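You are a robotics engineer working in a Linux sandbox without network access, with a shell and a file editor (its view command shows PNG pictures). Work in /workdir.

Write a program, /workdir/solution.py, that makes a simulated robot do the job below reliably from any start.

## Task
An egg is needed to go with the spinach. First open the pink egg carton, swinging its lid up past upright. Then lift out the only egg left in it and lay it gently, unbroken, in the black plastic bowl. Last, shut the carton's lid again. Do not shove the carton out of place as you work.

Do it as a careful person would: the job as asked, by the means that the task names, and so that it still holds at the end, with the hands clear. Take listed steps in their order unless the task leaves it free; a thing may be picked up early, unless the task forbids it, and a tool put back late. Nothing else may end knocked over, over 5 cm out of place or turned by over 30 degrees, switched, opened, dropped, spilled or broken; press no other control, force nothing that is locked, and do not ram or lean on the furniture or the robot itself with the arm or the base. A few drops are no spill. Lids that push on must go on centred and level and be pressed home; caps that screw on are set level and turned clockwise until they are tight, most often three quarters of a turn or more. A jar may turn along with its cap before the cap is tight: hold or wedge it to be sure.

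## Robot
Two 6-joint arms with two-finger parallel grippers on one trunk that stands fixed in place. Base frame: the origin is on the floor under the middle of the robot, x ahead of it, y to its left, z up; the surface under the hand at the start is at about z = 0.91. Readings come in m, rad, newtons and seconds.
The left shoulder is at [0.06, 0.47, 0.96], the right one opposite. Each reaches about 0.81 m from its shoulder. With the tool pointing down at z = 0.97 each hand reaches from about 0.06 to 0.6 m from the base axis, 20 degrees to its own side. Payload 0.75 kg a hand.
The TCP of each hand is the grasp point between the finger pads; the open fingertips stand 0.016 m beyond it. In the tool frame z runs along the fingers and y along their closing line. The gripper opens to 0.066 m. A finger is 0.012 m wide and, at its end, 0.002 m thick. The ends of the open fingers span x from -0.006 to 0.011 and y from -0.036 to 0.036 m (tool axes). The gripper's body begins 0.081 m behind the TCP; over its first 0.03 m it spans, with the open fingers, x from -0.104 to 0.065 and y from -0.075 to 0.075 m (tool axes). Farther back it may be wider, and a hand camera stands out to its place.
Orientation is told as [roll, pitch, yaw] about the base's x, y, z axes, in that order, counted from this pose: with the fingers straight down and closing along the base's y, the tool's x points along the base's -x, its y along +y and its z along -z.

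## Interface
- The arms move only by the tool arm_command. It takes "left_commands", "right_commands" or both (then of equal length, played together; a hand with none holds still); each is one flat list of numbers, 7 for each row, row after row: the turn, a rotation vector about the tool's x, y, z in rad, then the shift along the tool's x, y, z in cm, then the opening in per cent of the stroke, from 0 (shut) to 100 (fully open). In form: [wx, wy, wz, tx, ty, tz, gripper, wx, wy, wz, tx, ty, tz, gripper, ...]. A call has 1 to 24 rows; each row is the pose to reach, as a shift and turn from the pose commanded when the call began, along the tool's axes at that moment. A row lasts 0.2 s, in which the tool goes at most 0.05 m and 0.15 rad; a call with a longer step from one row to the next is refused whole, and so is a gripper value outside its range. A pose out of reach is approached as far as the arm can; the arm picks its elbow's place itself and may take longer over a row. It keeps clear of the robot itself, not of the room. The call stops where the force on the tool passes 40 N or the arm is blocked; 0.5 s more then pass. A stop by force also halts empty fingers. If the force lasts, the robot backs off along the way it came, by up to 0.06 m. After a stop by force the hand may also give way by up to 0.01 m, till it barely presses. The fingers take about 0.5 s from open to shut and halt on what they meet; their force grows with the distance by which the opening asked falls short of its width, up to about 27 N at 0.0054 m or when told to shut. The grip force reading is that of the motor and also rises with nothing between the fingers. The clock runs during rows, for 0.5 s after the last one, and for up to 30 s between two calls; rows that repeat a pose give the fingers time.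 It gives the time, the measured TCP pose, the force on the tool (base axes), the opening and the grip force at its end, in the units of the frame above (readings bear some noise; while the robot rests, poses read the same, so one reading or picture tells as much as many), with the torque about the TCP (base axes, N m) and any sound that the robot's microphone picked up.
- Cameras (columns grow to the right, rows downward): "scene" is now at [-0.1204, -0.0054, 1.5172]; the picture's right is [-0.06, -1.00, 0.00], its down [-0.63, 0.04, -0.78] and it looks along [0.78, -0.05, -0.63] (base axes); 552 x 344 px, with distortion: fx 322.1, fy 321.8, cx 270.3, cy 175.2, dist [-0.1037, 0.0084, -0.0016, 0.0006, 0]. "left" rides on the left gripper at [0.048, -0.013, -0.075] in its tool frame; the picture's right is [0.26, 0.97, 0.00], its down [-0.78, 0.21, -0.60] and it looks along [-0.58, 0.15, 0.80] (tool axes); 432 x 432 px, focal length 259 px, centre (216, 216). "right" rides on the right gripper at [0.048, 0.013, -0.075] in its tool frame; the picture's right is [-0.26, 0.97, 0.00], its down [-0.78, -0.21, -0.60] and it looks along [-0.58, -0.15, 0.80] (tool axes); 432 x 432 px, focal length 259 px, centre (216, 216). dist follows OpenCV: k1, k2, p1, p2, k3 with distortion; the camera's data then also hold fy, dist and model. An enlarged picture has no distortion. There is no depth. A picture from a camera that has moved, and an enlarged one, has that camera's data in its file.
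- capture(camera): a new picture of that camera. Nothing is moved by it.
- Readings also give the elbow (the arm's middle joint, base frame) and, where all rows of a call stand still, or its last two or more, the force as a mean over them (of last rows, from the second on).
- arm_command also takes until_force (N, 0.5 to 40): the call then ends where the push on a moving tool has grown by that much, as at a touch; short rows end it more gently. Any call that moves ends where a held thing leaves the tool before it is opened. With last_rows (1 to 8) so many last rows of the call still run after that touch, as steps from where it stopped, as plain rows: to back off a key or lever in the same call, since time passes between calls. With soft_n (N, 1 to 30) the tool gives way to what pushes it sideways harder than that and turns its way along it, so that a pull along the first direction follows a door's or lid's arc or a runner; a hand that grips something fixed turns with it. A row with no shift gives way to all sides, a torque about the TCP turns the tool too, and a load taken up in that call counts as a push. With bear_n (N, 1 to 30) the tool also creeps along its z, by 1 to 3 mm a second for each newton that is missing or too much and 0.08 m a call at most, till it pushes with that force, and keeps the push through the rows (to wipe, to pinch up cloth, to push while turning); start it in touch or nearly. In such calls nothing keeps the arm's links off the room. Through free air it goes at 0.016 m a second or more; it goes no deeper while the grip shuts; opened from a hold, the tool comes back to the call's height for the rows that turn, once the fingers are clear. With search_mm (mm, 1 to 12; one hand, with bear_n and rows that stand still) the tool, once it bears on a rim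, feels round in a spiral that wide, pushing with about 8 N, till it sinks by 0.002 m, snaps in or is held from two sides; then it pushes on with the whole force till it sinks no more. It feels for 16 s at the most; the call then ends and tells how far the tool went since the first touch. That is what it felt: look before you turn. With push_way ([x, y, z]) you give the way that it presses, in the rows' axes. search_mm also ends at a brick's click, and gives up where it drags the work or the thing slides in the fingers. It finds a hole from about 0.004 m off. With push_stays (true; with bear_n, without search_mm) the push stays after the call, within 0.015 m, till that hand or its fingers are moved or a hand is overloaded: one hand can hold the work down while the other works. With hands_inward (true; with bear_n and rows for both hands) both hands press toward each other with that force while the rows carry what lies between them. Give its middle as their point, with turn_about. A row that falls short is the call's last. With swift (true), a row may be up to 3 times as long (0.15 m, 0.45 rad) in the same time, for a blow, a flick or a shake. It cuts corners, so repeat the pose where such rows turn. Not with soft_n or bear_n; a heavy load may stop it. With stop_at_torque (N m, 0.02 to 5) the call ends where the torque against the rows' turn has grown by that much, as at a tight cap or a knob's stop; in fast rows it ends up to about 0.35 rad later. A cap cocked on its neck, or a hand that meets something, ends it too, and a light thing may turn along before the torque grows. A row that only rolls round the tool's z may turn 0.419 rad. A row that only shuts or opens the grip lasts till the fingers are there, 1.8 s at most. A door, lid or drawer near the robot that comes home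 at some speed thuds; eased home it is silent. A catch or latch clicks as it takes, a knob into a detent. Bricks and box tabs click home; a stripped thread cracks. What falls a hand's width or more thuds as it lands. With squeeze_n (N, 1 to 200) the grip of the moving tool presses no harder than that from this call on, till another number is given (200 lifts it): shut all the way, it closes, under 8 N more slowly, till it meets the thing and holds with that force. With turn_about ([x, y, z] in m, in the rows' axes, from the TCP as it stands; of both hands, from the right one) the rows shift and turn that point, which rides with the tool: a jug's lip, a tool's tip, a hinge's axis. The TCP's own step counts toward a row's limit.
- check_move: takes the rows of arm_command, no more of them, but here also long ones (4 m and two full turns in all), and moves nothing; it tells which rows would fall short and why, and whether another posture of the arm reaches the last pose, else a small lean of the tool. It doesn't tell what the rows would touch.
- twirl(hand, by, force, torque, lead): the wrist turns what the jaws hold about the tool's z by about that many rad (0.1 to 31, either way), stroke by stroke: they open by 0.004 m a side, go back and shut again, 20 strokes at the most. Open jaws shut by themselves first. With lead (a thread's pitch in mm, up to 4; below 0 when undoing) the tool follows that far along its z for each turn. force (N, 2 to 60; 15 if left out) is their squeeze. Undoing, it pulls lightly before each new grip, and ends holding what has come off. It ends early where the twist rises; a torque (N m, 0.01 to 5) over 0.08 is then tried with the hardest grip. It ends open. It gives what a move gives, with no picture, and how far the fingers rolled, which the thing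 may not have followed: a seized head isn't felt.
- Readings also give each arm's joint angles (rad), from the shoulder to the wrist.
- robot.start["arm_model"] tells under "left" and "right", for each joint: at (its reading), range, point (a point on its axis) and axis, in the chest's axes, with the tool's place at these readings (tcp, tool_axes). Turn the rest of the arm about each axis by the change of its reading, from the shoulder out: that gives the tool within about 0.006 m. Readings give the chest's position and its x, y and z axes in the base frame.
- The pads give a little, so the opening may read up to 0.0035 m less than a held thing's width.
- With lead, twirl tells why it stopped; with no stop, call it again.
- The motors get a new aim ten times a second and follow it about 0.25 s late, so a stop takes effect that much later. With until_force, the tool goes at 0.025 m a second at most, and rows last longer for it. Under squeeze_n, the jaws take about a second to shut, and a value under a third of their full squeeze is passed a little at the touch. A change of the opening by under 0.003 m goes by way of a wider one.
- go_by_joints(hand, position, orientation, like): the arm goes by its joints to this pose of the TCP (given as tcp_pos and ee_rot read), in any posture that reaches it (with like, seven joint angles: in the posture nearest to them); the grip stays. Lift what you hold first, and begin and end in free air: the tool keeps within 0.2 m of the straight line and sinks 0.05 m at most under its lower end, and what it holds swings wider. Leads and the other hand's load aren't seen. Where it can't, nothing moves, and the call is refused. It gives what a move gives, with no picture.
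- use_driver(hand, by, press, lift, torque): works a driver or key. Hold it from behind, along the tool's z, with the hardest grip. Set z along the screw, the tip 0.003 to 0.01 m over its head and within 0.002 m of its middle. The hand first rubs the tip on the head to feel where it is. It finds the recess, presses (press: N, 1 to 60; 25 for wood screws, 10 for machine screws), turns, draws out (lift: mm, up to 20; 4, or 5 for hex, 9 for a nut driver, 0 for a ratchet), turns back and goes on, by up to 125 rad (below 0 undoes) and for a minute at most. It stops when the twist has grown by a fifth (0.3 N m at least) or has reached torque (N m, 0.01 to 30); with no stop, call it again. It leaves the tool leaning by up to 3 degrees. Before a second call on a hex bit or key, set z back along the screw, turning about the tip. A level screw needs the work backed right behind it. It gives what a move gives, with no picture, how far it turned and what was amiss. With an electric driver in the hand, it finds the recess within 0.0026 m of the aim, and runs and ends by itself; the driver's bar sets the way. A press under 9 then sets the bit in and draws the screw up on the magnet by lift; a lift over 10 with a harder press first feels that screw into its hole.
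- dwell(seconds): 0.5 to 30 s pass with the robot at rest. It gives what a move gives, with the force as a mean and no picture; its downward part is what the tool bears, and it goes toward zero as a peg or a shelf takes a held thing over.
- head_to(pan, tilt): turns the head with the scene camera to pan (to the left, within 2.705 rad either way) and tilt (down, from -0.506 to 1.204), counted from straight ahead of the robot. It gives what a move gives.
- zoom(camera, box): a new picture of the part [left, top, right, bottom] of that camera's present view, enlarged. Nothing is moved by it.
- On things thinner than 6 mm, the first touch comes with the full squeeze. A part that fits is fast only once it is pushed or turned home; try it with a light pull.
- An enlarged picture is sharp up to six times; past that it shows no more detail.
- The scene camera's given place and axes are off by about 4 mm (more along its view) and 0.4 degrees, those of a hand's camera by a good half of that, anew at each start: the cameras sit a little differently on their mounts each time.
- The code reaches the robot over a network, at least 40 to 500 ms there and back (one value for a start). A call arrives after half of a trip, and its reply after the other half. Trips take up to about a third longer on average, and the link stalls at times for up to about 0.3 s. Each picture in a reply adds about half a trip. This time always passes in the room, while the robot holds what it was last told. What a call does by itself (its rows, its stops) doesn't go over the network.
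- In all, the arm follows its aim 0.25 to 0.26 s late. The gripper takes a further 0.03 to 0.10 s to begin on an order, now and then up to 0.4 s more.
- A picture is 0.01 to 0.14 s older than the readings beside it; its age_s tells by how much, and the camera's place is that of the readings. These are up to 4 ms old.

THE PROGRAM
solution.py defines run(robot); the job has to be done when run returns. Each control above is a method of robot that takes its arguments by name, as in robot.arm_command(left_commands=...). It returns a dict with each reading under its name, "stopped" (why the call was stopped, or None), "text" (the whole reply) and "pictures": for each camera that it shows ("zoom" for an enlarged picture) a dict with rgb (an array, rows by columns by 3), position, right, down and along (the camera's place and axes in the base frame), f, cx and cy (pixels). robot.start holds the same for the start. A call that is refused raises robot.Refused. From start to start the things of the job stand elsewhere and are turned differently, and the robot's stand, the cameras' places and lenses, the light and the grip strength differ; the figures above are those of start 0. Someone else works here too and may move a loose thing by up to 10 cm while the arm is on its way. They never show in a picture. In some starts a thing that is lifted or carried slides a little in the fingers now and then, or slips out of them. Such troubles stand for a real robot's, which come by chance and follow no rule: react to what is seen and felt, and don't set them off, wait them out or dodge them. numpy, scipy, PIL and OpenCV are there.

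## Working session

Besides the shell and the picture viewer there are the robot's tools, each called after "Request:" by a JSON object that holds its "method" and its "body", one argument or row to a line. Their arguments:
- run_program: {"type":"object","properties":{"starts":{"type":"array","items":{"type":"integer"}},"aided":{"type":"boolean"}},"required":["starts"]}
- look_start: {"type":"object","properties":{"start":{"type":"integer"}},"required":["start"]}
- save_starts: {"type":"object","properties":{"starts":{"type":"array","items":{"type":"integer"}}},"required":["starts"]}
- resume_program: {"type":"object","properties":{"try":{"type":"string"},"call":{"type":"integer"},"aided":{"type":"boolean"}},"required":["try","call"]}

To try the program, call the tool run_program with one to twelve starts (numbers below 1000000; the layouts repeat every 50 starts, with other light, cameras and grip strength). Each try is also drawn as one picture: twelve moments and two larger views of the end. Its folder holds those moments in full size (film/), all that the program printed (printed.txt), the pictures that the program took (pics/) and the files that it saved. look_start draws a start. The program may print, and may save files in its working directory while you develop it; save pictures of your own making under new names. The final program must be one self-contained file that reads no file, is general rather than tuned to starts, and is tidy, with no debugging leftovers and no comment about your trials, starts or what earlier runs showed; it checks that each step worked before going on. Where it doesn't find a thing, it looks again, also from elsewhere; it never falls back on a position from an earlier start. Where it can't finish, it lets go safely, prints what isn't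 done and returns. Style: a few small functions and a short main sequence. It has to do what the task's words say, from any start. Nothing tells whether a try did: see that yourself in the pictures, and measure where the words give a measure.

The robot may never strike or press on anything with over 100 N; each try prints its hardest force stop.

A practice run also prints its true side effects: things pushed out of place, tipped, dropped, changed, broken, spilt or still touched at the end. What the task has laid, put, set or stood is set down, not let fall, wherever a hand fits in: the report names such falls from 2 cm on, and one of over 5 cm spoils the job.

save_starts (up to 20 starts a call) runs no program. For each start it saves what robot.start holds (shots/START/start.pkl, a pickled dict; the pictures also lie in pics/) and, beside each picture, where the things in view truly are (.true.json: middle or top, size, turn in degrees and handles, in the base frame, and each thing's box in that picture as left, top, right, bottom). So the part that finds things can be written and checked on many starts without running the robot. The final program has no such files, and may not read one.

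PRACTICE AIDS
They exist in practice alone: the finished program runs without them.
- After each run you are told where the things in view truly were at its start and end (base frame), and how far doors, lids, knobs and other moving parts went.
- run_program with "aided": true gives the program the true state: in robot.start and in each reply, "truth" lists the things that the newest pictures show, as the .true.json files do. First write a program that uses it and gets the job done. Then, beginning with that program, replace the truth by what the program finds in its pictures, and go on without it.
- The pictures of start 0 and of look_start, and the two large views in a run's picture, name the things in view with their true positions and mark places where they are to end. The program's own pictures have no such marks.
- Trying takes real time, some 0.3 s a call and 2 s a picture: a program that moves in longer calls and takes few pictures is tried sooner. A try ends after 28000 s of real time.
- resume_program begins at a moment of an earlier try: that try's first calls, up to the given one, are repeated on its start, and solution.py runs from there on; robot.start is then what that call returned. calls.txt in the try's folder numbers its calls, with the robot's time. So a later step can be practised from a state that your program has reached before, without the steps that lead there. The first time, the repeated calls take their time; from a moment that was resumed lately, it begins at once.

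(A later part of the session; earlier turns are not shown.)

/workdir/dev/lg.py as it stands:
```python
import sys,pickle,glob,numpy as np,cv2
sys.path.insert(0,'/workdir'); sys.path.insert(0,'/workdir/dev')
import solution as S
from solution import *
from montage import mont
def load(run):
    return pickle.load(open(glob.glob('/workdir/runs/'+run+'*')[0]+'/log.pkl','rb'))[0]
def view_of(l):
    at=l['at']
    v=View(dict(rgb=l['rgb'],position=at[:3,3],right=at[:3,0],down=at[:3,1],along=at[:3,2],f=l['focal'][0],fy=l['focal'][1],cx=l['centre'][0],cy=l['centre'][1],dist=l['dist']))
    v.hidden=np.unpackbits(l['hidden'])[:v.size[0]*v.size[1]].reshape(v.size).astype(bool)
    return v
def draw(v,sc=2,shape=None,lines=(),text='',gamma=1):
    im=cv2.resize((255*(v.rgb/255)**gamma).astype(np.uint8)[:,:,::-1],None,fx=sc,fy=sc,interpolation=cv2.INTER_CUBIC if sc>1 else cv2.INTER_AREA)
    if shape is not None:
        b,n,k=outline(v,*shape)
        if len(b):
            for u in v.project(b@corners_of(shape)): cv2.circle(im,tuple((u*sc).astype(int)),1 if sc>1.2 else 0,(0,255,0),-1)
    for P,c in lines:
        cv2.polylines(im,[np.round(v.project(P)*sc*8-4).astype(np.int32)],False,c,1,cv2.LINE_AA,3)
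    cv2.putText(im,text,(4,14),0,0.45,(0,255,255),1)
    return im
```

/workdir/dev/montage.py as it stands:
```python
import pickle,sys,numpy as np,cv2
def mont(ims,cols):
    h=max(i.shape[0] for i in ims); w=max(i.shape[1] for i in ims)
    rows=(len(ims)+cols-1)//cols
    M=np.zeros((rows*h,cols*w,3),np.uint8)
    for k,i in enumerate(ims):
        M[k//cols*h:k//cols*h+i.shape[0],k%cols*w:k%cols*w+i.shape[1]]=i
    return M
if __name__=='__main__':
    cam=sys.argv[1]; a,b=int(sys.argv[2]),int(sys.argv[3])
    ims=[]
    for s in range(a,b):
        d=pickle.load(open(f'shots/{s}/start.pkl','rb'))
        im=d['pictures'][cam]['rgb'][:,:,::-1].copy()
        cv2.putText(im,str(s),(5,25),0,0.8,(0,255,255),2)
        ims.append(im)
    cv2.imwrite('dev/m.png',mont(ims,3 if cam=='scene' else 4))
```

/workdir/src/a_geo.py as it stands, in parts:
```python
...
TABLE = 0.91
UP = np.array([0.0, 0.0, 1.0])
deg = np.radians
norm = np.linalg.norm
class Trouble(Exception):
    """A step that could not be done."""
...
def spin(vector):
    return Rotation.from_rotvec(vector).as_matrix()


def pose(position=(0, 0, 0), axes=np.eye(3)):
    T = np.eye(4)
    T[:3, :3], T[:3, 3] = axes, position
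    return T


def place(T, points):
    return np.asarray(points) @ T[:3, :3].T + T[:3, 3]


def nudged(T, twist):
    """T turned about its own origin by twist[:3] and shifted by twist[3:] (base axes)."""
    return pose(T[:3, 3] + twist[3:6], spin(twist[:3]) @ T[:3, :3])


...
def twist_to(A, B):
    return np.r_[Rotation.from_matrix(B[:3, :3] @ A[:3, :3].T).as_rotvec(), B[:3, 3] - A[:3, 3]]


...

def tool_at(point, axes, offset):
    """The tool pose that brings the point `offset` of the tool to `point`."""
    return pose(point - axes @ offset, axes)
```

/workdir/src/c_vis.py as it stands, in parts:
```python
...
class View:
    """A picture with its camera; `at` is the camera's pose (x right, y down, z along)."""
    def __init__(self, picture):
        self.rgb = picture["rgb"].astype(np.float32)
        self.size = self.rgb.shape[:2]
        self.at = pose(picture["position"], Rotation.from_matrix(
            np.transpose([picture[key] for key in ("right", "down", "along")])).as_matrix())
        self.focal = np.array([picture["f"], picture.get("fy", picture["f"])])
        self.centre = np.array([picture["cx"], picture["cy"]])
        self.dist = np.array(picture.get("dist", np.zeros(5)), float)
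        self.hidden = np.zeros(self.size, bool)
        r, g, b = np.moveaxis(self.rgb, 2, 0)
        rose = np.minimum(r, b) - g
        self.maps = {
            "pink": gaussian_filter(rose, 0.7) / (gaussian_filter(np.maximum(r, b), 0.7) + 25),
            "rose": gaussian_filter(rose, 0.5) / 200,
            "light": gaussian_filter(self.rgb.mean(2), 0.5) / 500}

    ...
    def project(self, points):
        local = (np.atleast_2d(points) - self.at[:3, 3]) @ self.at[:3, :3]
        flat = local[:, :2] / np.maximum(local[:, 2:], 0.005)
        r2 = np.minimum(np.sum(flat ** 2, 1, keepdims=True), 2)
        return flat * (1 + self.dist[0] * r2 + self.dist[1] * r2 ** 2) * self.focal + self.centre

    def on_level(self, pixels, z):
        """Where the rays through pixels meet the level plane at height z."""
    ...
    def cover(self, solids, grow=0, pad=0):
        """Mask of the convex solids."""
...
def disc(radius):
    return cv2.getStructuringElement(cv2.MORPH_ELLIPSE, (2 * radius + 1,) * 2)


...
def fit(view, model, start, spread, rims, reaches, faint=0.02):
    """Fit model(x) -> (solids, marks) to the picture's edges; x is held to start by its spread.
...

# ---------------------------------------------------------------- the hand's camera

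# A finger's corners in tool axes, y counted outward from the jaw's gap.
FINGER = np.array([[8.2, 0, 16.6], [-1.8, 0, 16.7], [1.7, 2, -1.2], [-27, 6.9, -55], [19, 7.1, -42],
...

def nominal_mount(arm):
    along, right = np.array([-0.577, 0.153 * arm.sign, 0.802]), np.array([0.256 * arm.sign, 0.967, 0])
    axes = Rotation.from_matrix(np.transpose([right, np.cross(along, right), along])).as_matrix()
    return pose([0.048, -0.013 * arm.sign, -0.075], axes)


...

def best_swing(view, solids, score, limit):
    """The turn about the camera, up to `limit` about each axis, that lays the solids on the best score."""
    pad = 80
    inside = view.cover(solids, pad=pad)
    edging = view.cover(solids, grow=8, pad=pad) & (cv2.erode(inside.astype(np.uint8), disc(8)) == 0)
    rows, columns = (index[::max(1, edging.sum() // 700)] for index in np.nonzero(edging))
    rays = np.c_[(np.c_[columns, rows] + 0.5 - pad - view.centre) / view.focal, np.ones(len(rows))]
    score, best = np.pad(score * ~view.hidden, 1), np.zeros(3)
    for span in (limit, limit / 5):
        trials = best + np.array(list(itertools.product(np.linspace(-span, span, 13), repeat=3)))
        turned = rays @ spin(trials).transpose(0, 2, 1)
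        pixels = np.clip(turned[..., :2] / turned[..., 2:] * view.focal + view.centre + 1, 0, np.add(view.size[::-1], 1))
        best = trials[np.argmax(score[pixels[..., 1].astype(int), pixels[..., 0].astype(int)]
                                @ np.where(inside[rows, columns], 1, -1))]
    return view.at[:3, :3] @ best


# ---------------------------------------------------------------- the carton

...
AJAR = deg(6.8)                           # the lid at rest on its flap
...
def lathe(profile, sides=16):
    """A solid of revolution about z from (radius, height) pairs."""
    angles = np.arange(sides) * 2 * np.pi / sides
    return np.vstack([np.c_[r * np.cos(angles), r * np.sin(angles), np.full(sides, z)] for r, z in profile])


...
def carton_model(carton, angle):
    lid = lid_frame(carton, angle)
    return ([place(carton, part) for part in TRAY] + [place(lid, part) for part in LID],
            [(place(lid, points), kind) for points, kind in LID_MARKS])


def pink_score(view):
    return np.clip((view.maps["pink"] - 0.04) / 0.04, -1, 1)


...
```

View /workdir/dev/m.png

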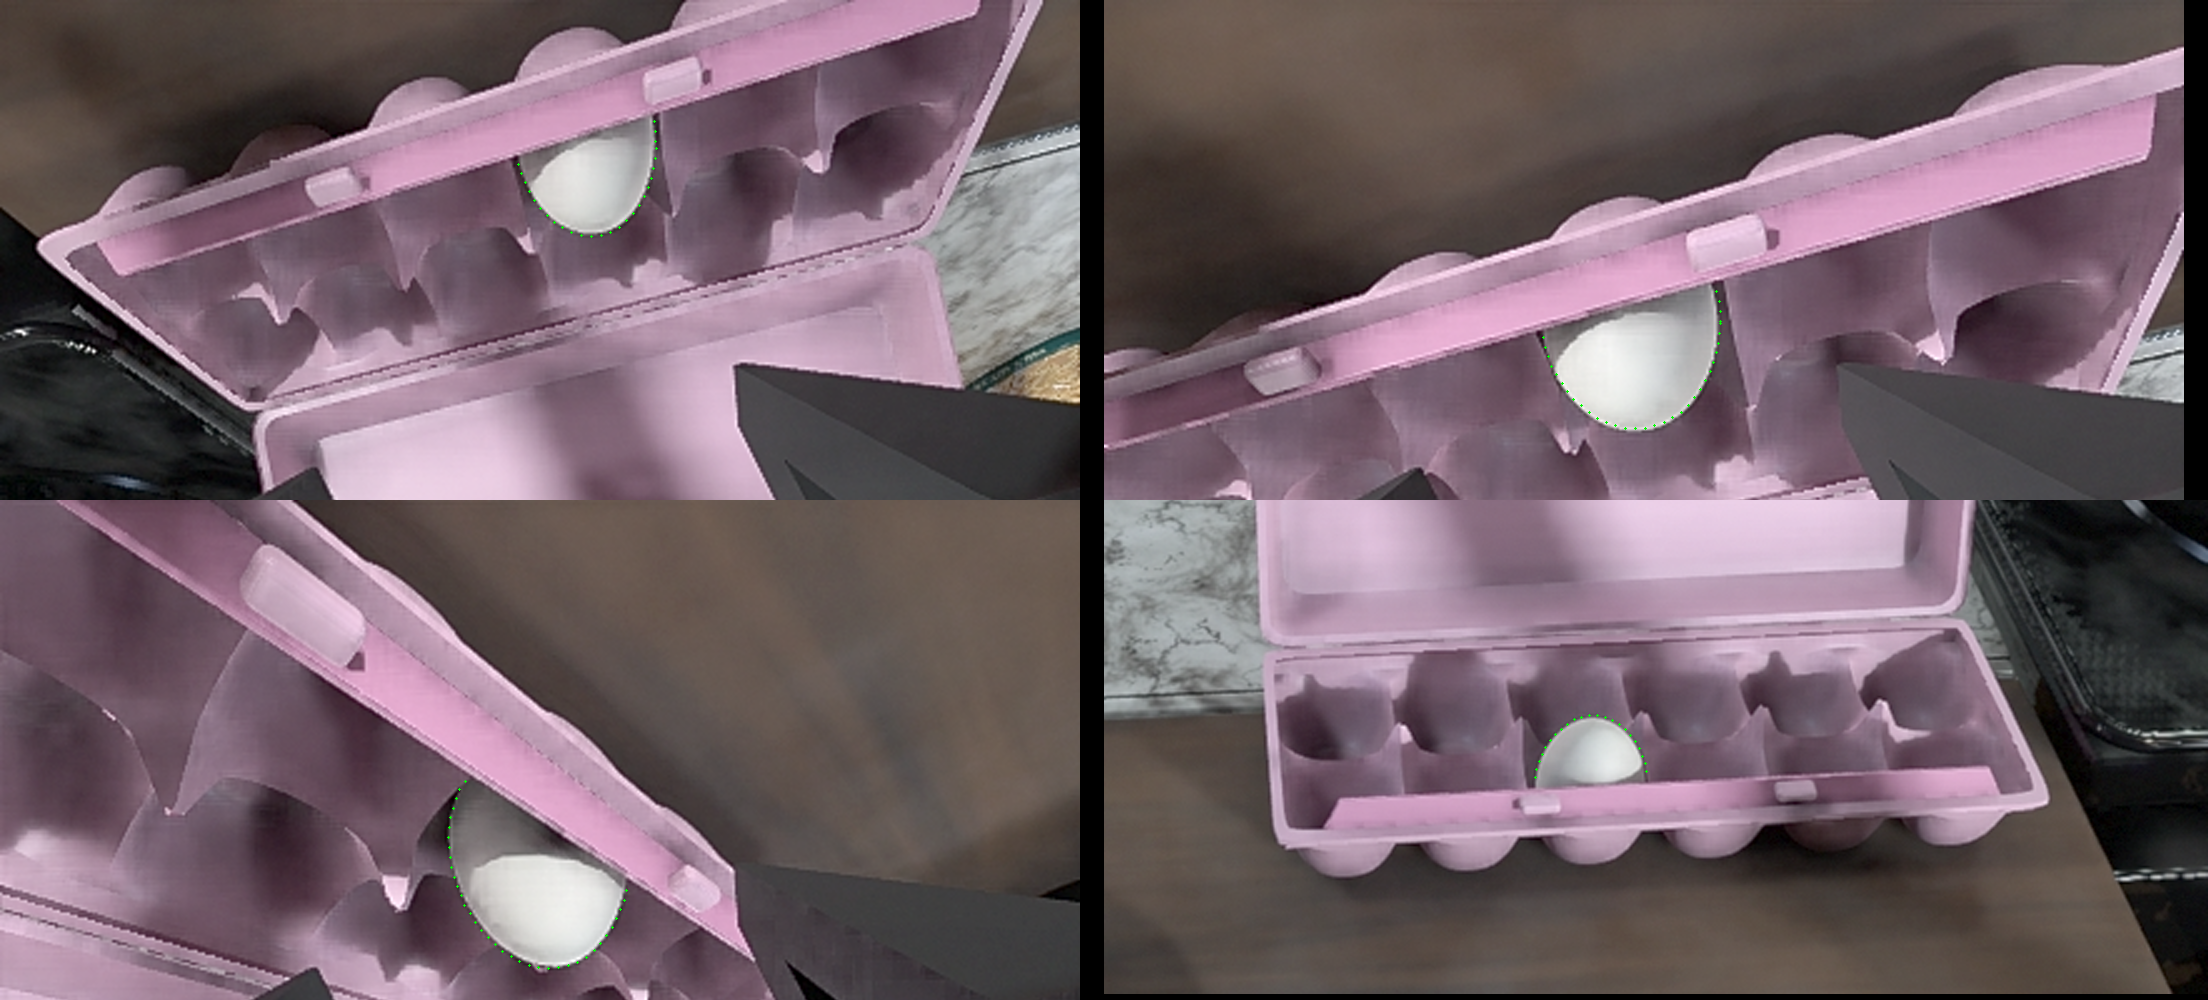

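```bash
cd /workdir && python3 - <<'E'
import re
a=open('src/a_geo.py').read()
a=a.replace('''def tool_at(point''','''def grid(*spans, steps=13):
    """Evenly spaced offsets of up to each span either way."""
    return np.array(list(itertools.product(*[np.linspace(-span, span, steps if span else 1) for span in spans])))


def box(low, high):
    return np.array(list(itertools.product(*zip(low, high))))


def tool_at(point''')
open('src/a_geo.py','w').write(a)
E
cat > src/b_arm.py <<'E'
# ---------------------------------------------------------------- arms

JOINTS = [0, 1, 3, 4, 5, 6]
STICTION = np.array([0.002, 0.013, 0.012, 0.005, 0.006, 0.004])   # rad that a joint trails its aim
ZERO_ERROR = deg([1.0, 1.5, 1.5, 3.0, 3.0, 2.0])                  # spread of a joint's zero
FLEX_ERROR = deg([0.2, 0.3, 0.4, 0.6, 0.6, 0.5])                  # ... and of its change with posture
PARKED = np.array([0.0, -0.35, 1.55, 0.0, 1.9, 0.0])
STROKE = 0.066

# A finger's corners in tool axes, y counted outward from the jaws' gap.
FINGER = np.array([[8.2, 0, 16.6], [-1.8, 0, 16.7], [1.7, 2, -1.2], [-27, 6.9, -55], [19, 7.1, -42],
                   [11, 6.8, -48], [-17.8, 7, -58], [9.1, 3.7, 12], [16.7, 19.3, -25],
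                   [25, 32, -58], [-29, 32, -58]]) / 1000
FINGER_EDGES = np.array([[0, 1], [1, 3], [0, 4], [2, 5], [2, 6], [7, 8]])


def fingers(gap):
    return [(FINGER + [0, gap / 2, 0]) * [1, side, 1] for side in (-1, 1)]


class Arm:
    """One arm, moved by true tool poses: it allows for joint friction and its learnt error."""

    def __init__(self, robot, side):
        self.robot, self.side = robot, side
        model = robot.start["arm_model"][side]
        chest = np.array(robot.start["chest position"])
        self.zero, self.limits, self.axes, self.pivots = (
            np.array(model[key], float)[JOINTS] for key in ("at", "range", "axis", "point"))
        self.pivots += chest
        self.axes /= norm(self.axes, axis=1)[:, None]
        self.rest = pose(model["tcp"] + chest, Rotation.from_matrix(np.transpose(model["tool_axes"])).as_matrix())
        self.shoulder = self.pivots[1]
        self.sign = np.sign(self.shoulder[1])
        self.sightings, self.weights = [], []
        self.mount = None
        self.opening = 100.0
        self.take(robot.start)
        self.aim = self.q.copy()

    def take(self, reply):
        self.q = np.array(reply[self.side + "_joint angles"])[JOINTS]
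        self.gap = reply[self.side + "_finger_gap"]
        self.reply = reply

    def chain(self, q):
        """The tool pose as the motors read it, its Jacobian, and the joints' places."""
        R, t, axes, pivots = np.eye(3), np.zeros(3), [], []
        for turn, axis, pivot in zip(spin(self.axes * (q - self.zero)[:, None]), self.axes, self.pivots):
            axes.append(R @ axis)
            pivots.append(R @ pivot + t)
            R, t = R @ turn, t + R @ (pivot - turn @ pivot)
        T = pose(t, R) @ self.rest
        return T, np.hstack([axes, np.cross(axes, T[:3, 3] - pivots)]).T, np.array(pivots)

    def solids(self):
        """Roomy convex stand-ins for the links and the hand."""
        joints, cube = self.chain(self.q)[2], box([-0.04] * 3, [0.04] * 3)
        hand = [box([-0.11, -0.085, -0.13], [0.07, 0.085, -0.06]), box([-0.05, -0.05, -0.23], [0.05, 0.05, -0.1])]
        return ([np.vstack([cube + joints[a], cube + joints[b]]) for a, b in ((1, 2), (2, 4))]
                + [place(self.true(), part) for part in hand + fingers(self.gap)])

    @staticmethod
    def kinship(q1, J1, q2, J2):
        """Covariance of the tool's errors in two postures."""
        near = np.exp(-np.sum((q1 - q2) ** 2) / 0.7)
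        return J1 * (ZERO_ERROR ** 2 + FLEX_ERROR ** 2 * near) @ J2.T + np.diag([0, 0, 0, 1, 1, 0.2]) * 0.005 ** 2

    def true(self, q=None):
        q = self.q if q is None else q
        T, J, _ = self.chain(q)
        error = sum((self.kinship(q, J, *seen[:2]) @ w for seen, w in zip(self.sightings, self.weights)), np.zeros(6))
        return nudged(T, error)

    def learn(self, T, covariance):
        """Note that the tool truly is at T now."""
        read, J, _ = self.chain(self.q)
        noise = covariance + np.diag([0.002] * 3 + [0.0005] * 3) ** 2
        self.sightings = self.sightings[-15:] + [(self.q, J, twist_to(read, T), noise)]
        K = np.block([[self.kinship(*a[:2], *b[:2]) + (a[3] if a is b else 0) for b in self.sightings]
                      for a in self.sightings])
        self.weights = np.linalg.solve(K, np.concatenate([s[2] for s in self.sightings])).reshape(-1, 6)

    def solve(self, T, q=PARKED):
        """Joint readings, near q, at which the tool truly is at T; None if there are none."""
        scale = np.array([0.2, 0.2, 0.2, 1, 1, 1])
        for _ in range(40):
            miss = twist_to(self.true(q), T) * scale
            if norm(miss) < 1e-4:
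                return q
            J = self.chain(q)[1] * scale[:, None]
            step = np.linalg.solve(J.T @ J + (1e-6 + 0.05 * miss @ miss) * np.eye(6), J.T @ miss)
            q = np.clip(q + step * min(1, 0.5 / norm(step)), *self.limits.T)
        return None

    def ease(self, *targets):
        """How far all these poses keep from full stretch, a straight wrist and the joints' stops; below 0: too near."""
        q, margins = PARKED, []
        for target in targets:
            q = self.solve(target, q)
            if q is None:
                return -1.0
            stretch = norm(self.chain(q)[2][4] - self.shoulder)
            margins += [(0.59 - stretch) * 10, q[4] - 0.25, np.abs(q[:, None] - self.limits).min() - 0.05]
        return min(margins)

    def send(self, aims, opening=None, **options):
        """Play joint aims as rows of arm_command."""
        self.opening = self.opening if opening is None else opening
        for first in range(0, len(aims), 24):
            back, rows = np.linalg.inv(self.chain(self.aim)[0]), []
            for self.aim in aims[first:first + 24]:
                step = twist_to(np.eye(4), back @ self.chain(self.aim)[0])
                rows += [*step[:3], *100 * step[3:], self.opening]
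            self.take(self.robot.arm_command(**{self.side + "_commands": [float(x) for x in rows]}, **options))
            if self.reply["stopped"]:
                self.aim = self.q.copy()
                raise Trouble(f"the {self.side} arm was stopped: {self.reply['stopped']}")

    def follow(self, postures, speed=0.025):
        """Pass through postures at `speed` metres a row, each joint's aim leading it by its friction."""
        aims, q, aim = [], self.q, self.aim
        for goal in postures:
            move = goal - q
            lead = np.clip(aim - q, -1.5 * STICTION, 1.5 * STICTION)
            lacking = np.clip(STICTION - lead * np.sign(move), 0, None)
            new = goal + (aim - q if len(postures) == 1 else lead) + lacking * np.clip(move / 0.004, -1, 1)
            gone = twist_to(self.chain(aim)[0], self.chain(new)[0])
            rows = int(max(norm(gone[3:]) / speed, norm(gone[:3]) / 0.1, np.abs(new - aim).max() / 0.12)) + 1
            aims += list(np.linspace(aim, new, rows + 1)[1:])
            q, aim = goal, new
        self.send(aims + [aim])

    def line(self, targets):
        """Postures along straight lines through tool poses."""
        q, T, postures = self.q, self.true(), []
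        for target in targets:
            way = twist_to(T, target)
            n = int(max(norm(way[3:]) / 0.02, norm(way[:3]) / 0.09)) + 1
            for k in range(1, n + 1):
                q = self.solve(nudged(T, way * k / n), q)
                if q is None:
                    raise Trouble(f"the {self.side} arm cannot reach {target[:3, 3].round(2)}")
                postures.append(q)
            T = target
        return postures

    def go(self, *targets, speed=0.025, within=None):
        """Move straight through true tool poses; with `within`, creep on until the last is met that closely."""
        for _ in range(7):
            self.follow(self.line(targets), speed)
            targets = targets[-1:]
            if within is None or norm(self.true()[:3, 3] - targets[0][:3, 3]) < within:
                return

    def swing(self, goal):
        """Move through free air to a posture, joint by joint."""
        if goal is None:
            raise Trouble(f"the {self.side} arm cannot get there")
        steps = int(np.abs(goal - self.q).max() / 0.06)
        if steps:
            self.follow(list(np.linspace(self.q, goal, steps + 2)[1:]), speed=0.04)

    def grip(self, opening, rows=3, **options):
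        self.send([self.aim] * rows, opening, **options)


E
python3 - <<'E'
c=open('/workdir/src/c_vis.py').read()
head=c[:c.index("# ---------------------------------------------------------------- the hand's camera")]
head=head.replace('''        rose = np.minimum(r, b) - g
''','''        rose = np.minimum(r, b) - g
        red, bright = gaussian_filter(r - g, 0.7) / (gaussian_filter(r, 0.7) + 25), np.log(gaussian_filter(g, 0.6) + 10)
''').replace('''            "light": gaussian_filter(self.rgb.mean(2), 0.5) / 500}''','''            "light": gaussian_filter(self.rgb.mean(2), 0.5) / 500,
            "white": 0.09 * bright - red,
            "black": -0.09 * bright - red}''')
head+='''def edging(view, solids, most):
    """Pixels in a band along the solids' outline, and which of them lie inside."""
    pad = 80
    inside = view.cover(solids, pad=pad)
    width = int(np.clip(np.sqrt(inside.sum()) / 8, 3, 12))
    band = view.cover(solids, grow=width, pad=pad) & (cv2.erode(inside.astype(np.uint8), disc(2 * width)) == 0)
    rows, columns = (index[::band.sum() // most + 1] for index in np.nonzero(band))
    return np.c_[columns, rows] + 0.5 - pad, inside[rows, columns]


def contrast(view, kind, pixels, inside):
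    """For each row of pixels, by how much those inside stand out in a map."""
    x, y = np.moveaxis(np.clip(pixels + 1, 0, np.add(view.size[::-1], 1)).astype(int), -1, 0)
    seen, values = np.pad(~view.hidden, 1)[y, x], np.pad(view.maps[kind], 1)[y, x]
    (inner, n), (outer, m) = (((values * seen) @ part, seen @ part) for part in (1.0 * inside, 1.0 - inside))
    return (inner / (n + 1) - outer / (m + 1)) * np.sqrt(n * m) / len(inside) * 2


def best_shift(view, solids, kind, shifts):
    """Of these shifts over the table, the one at which the solids stand out best, and by how much."""
    pixels, inside = edging(view, solids, 250)
    spots = view.on_level(pixels, np.vstack(solids)[:, 2].mean()) + shifts[:, None]
    scores = contrast(view, kind, view.project(spots.reshape(-1, 3)).reshape(len(shifts), -1, 2), inside)
    return shifts[scores.argmax()], scores.max()


def best_swing(view, solids, kind, limit):
    """The turn about the camera, up to `limit` about each axis, at which the solids stand out best."""
    pixels, inside = edging(view, solids, 700)
    rays, best = np.c_[(pixels - view.centre) / view.focal, np.ones(len(pixels))], np.zeros(3)
    for span in (limit, limit / 5):
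        trials = best + grid(span, span, span)
        turned = rays @ spin(trials).transpose(0, 2, 1)
        best = trials[contrast(view, kind, turned[..., :2] / turned[..., 2:] * view.focal + view.centre, inside).argmax()]
    return view.at[:3, :3] @ best


'''
open('/workdir/src/c_vis.py','w').write(head)
model=c[c.index("# ---------------------------------------------------------------- the carton"):c.index("def pink_score")]
hand=c[c.index("def nominal_mount"):c.index("def best_swing")]
open('/workdir/src/d_model.py','w').write(model); open('/workdir/src/e_hand.py','w').write("# ---------------------------------------------------------------- the hand's camera\n\n"+hand)
E
cat >> src/d_model.py <<'E'
BOWL = lathe([(0.050, 0), (0.062, 0.02), (0.075, 0.056), (0.075, 0.059)], 32)
E
cat > dev/t3.py <<'E'
from lg import *
import json,time
from scipy.optimize import least_squares
class R: pass
ims=[]
for s in range(20):
    r=R(); r.start=pickle.load(open(f'../shots/{s}/start.pkl','rb'))
    T={t['name']:t for t in json.load(open(f'../shots/{s}/pics/000_scene.true.json'))['things']}
    arms=[Arm(r,h) for h in ('left','right')]
    v=View(r.start['pictures']['scene']); v.hidden=v.cover(sum((a.solids() for a in arms),[]),grow=3)
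    t=time.time()
    mid=np.array([.5,0.05,TABLE])
    sh,sc=best_shift(v,carton_model(pose(mid),AJAR)[0],'pink',grid(.3,.55,0,steps=61)); c=mid+sh
    best=max((best_shift(v,carton_model(pose(c,spin(yaw*UP)),a)[0],'pink',grid(.06,.06,0))[::-1]+(yaw,a) for yaw in deg([-30,-15,0,15,30]) for a in deg([5,30,60,90,110,140])),key=lambda b:b[0])
    m=lambda x: carton_model(pose([x[0],x[1],TABLE],spin(x[2]*UP)),x[3])
    x,cov,share=fit(v,m,[*(c+best[1])[:2],best[2],best[3]],[.02,.02,.2,.3],('pink','rose'),[6,4,3,2,2,2])
    sh,sb=best_shift(v,[BOWL+mid],'black',grid(.3,.55,0,steps=91)); b=mid+sh
    sh,sb=best_shift(v,[BOWL+b],'black',grid(.03,.03,0)); b=b+sh
    mb=lambda x: ([BOWL+[x[0],x[1],TABLE]],[])
    y,cov,shb=fit(v,mb,b[:2],[.02,.02],('black','black'),[4,3,2,2])
    tb=T.get('black plastic bowl',{'centre':[0,0]})
    print(s,'carton',round(sc,3),round(share,2),((x[:2]-T['egg carton']['centre'][:2])*1000).round(),(x[2:]*57.3).round(1),'bowl',round(sb,3),round(shb,2),((y-tb['centre'][:2])*1000).round(),round(time.time()-t,1))
    v.rgb[v.hidden]=v.rgb[v.hidden]*.7+[0,0,60]
    ims.append(draw(v,1,(m(x)[0]+mb(y)[0],m(x)[1]),text=str(s)))
cv2.imwrite('m.png',mont(ims,4))
E
cat src/a_geo.py src/b_arm.py src/c_vis.py src/d_model.py src/e_hand.py dev/devhooks.py > solution.py; cd dev; python3 t3.py
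```

```text
0 carton 0.124 0.47 [-14.   3.] [ 1.1 20.5] bowl 0.166 0.77 [-11.  -1.] 1.1
1 carton 0.11 0.98 [-3.  1.] [0.2 6.5] bowl 0.166 0.86 [-5. -2.] 0.8
2 carton 0.101 0.58 [4. 1.] [-0.5 19.5] bowl 0.175 0.48 [ 333. -723.] 0.9
3 carton 0.117 0.54 [4. 0.] [ 1.3 22. ] bowl 0.159 0.85 [ 7. -2.] 0.8
4 carton 0.082 0.84 [ 2. -3.] [-0.1 15.3] bowl 0.063 0.48 [-13.  -6.] 0.9
5 carton 0.092 0.44 [-4. -7.] [ 1.  23.6] bowl 0.165 0.89 [ -2. -11.] 1.0
6 carton 0.104 0.96 [-13.   4.] [-0.5  5.8] bowl 0.143 0.82 [-10.  -0.] 0.7
7 carton 0.088 0.65 [1. 6.] [ 1.7 22.8] bowl 0.132 0.64 [5. 6.] 0.9
8 carton 0.055 0.61 [-17.   0.] [-6.4 24.8] bowl 0.042 0.25 [-211. -364.] 0.7
9 carton 0.108 0.99 [-2.  6.] [-0.6  6.4] bowl 0.148 0.73 [1. 5.] 0.7
10 carton 0.102 0.54 [12.  3.] [ 0.9 24. ] bowl 0.168 0.58 [ 348. -744.] 1.0
11 carton 0.054 0.84 [-3. -2.] [-3.4  8.4] bowl 0.035 0.37 [-240. -423.] 0.7
12 carton 0.054 0.23 [-18.  29.] [ 0.3 59.6] bowl 0.052 0.15 [-111.  -49.] 0.8Traceback (most recent call last):
  File "/workdir/dev/t3.py", line 22, in <module>
    print(s,'carton',round(sc,3),round(share,2),((x[:2]-T['egg carton']['centre'][:2])*1000).round(),(x[2:]*57.3).round(1),'bowl',round(sb,3),round(shb,2),((y-tb['centre'][:2])*1000).round(),round(time.time()-t,1))
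                                                        ~^^^^^^^^^^^^^^
KeyError: 'egg carton'
```

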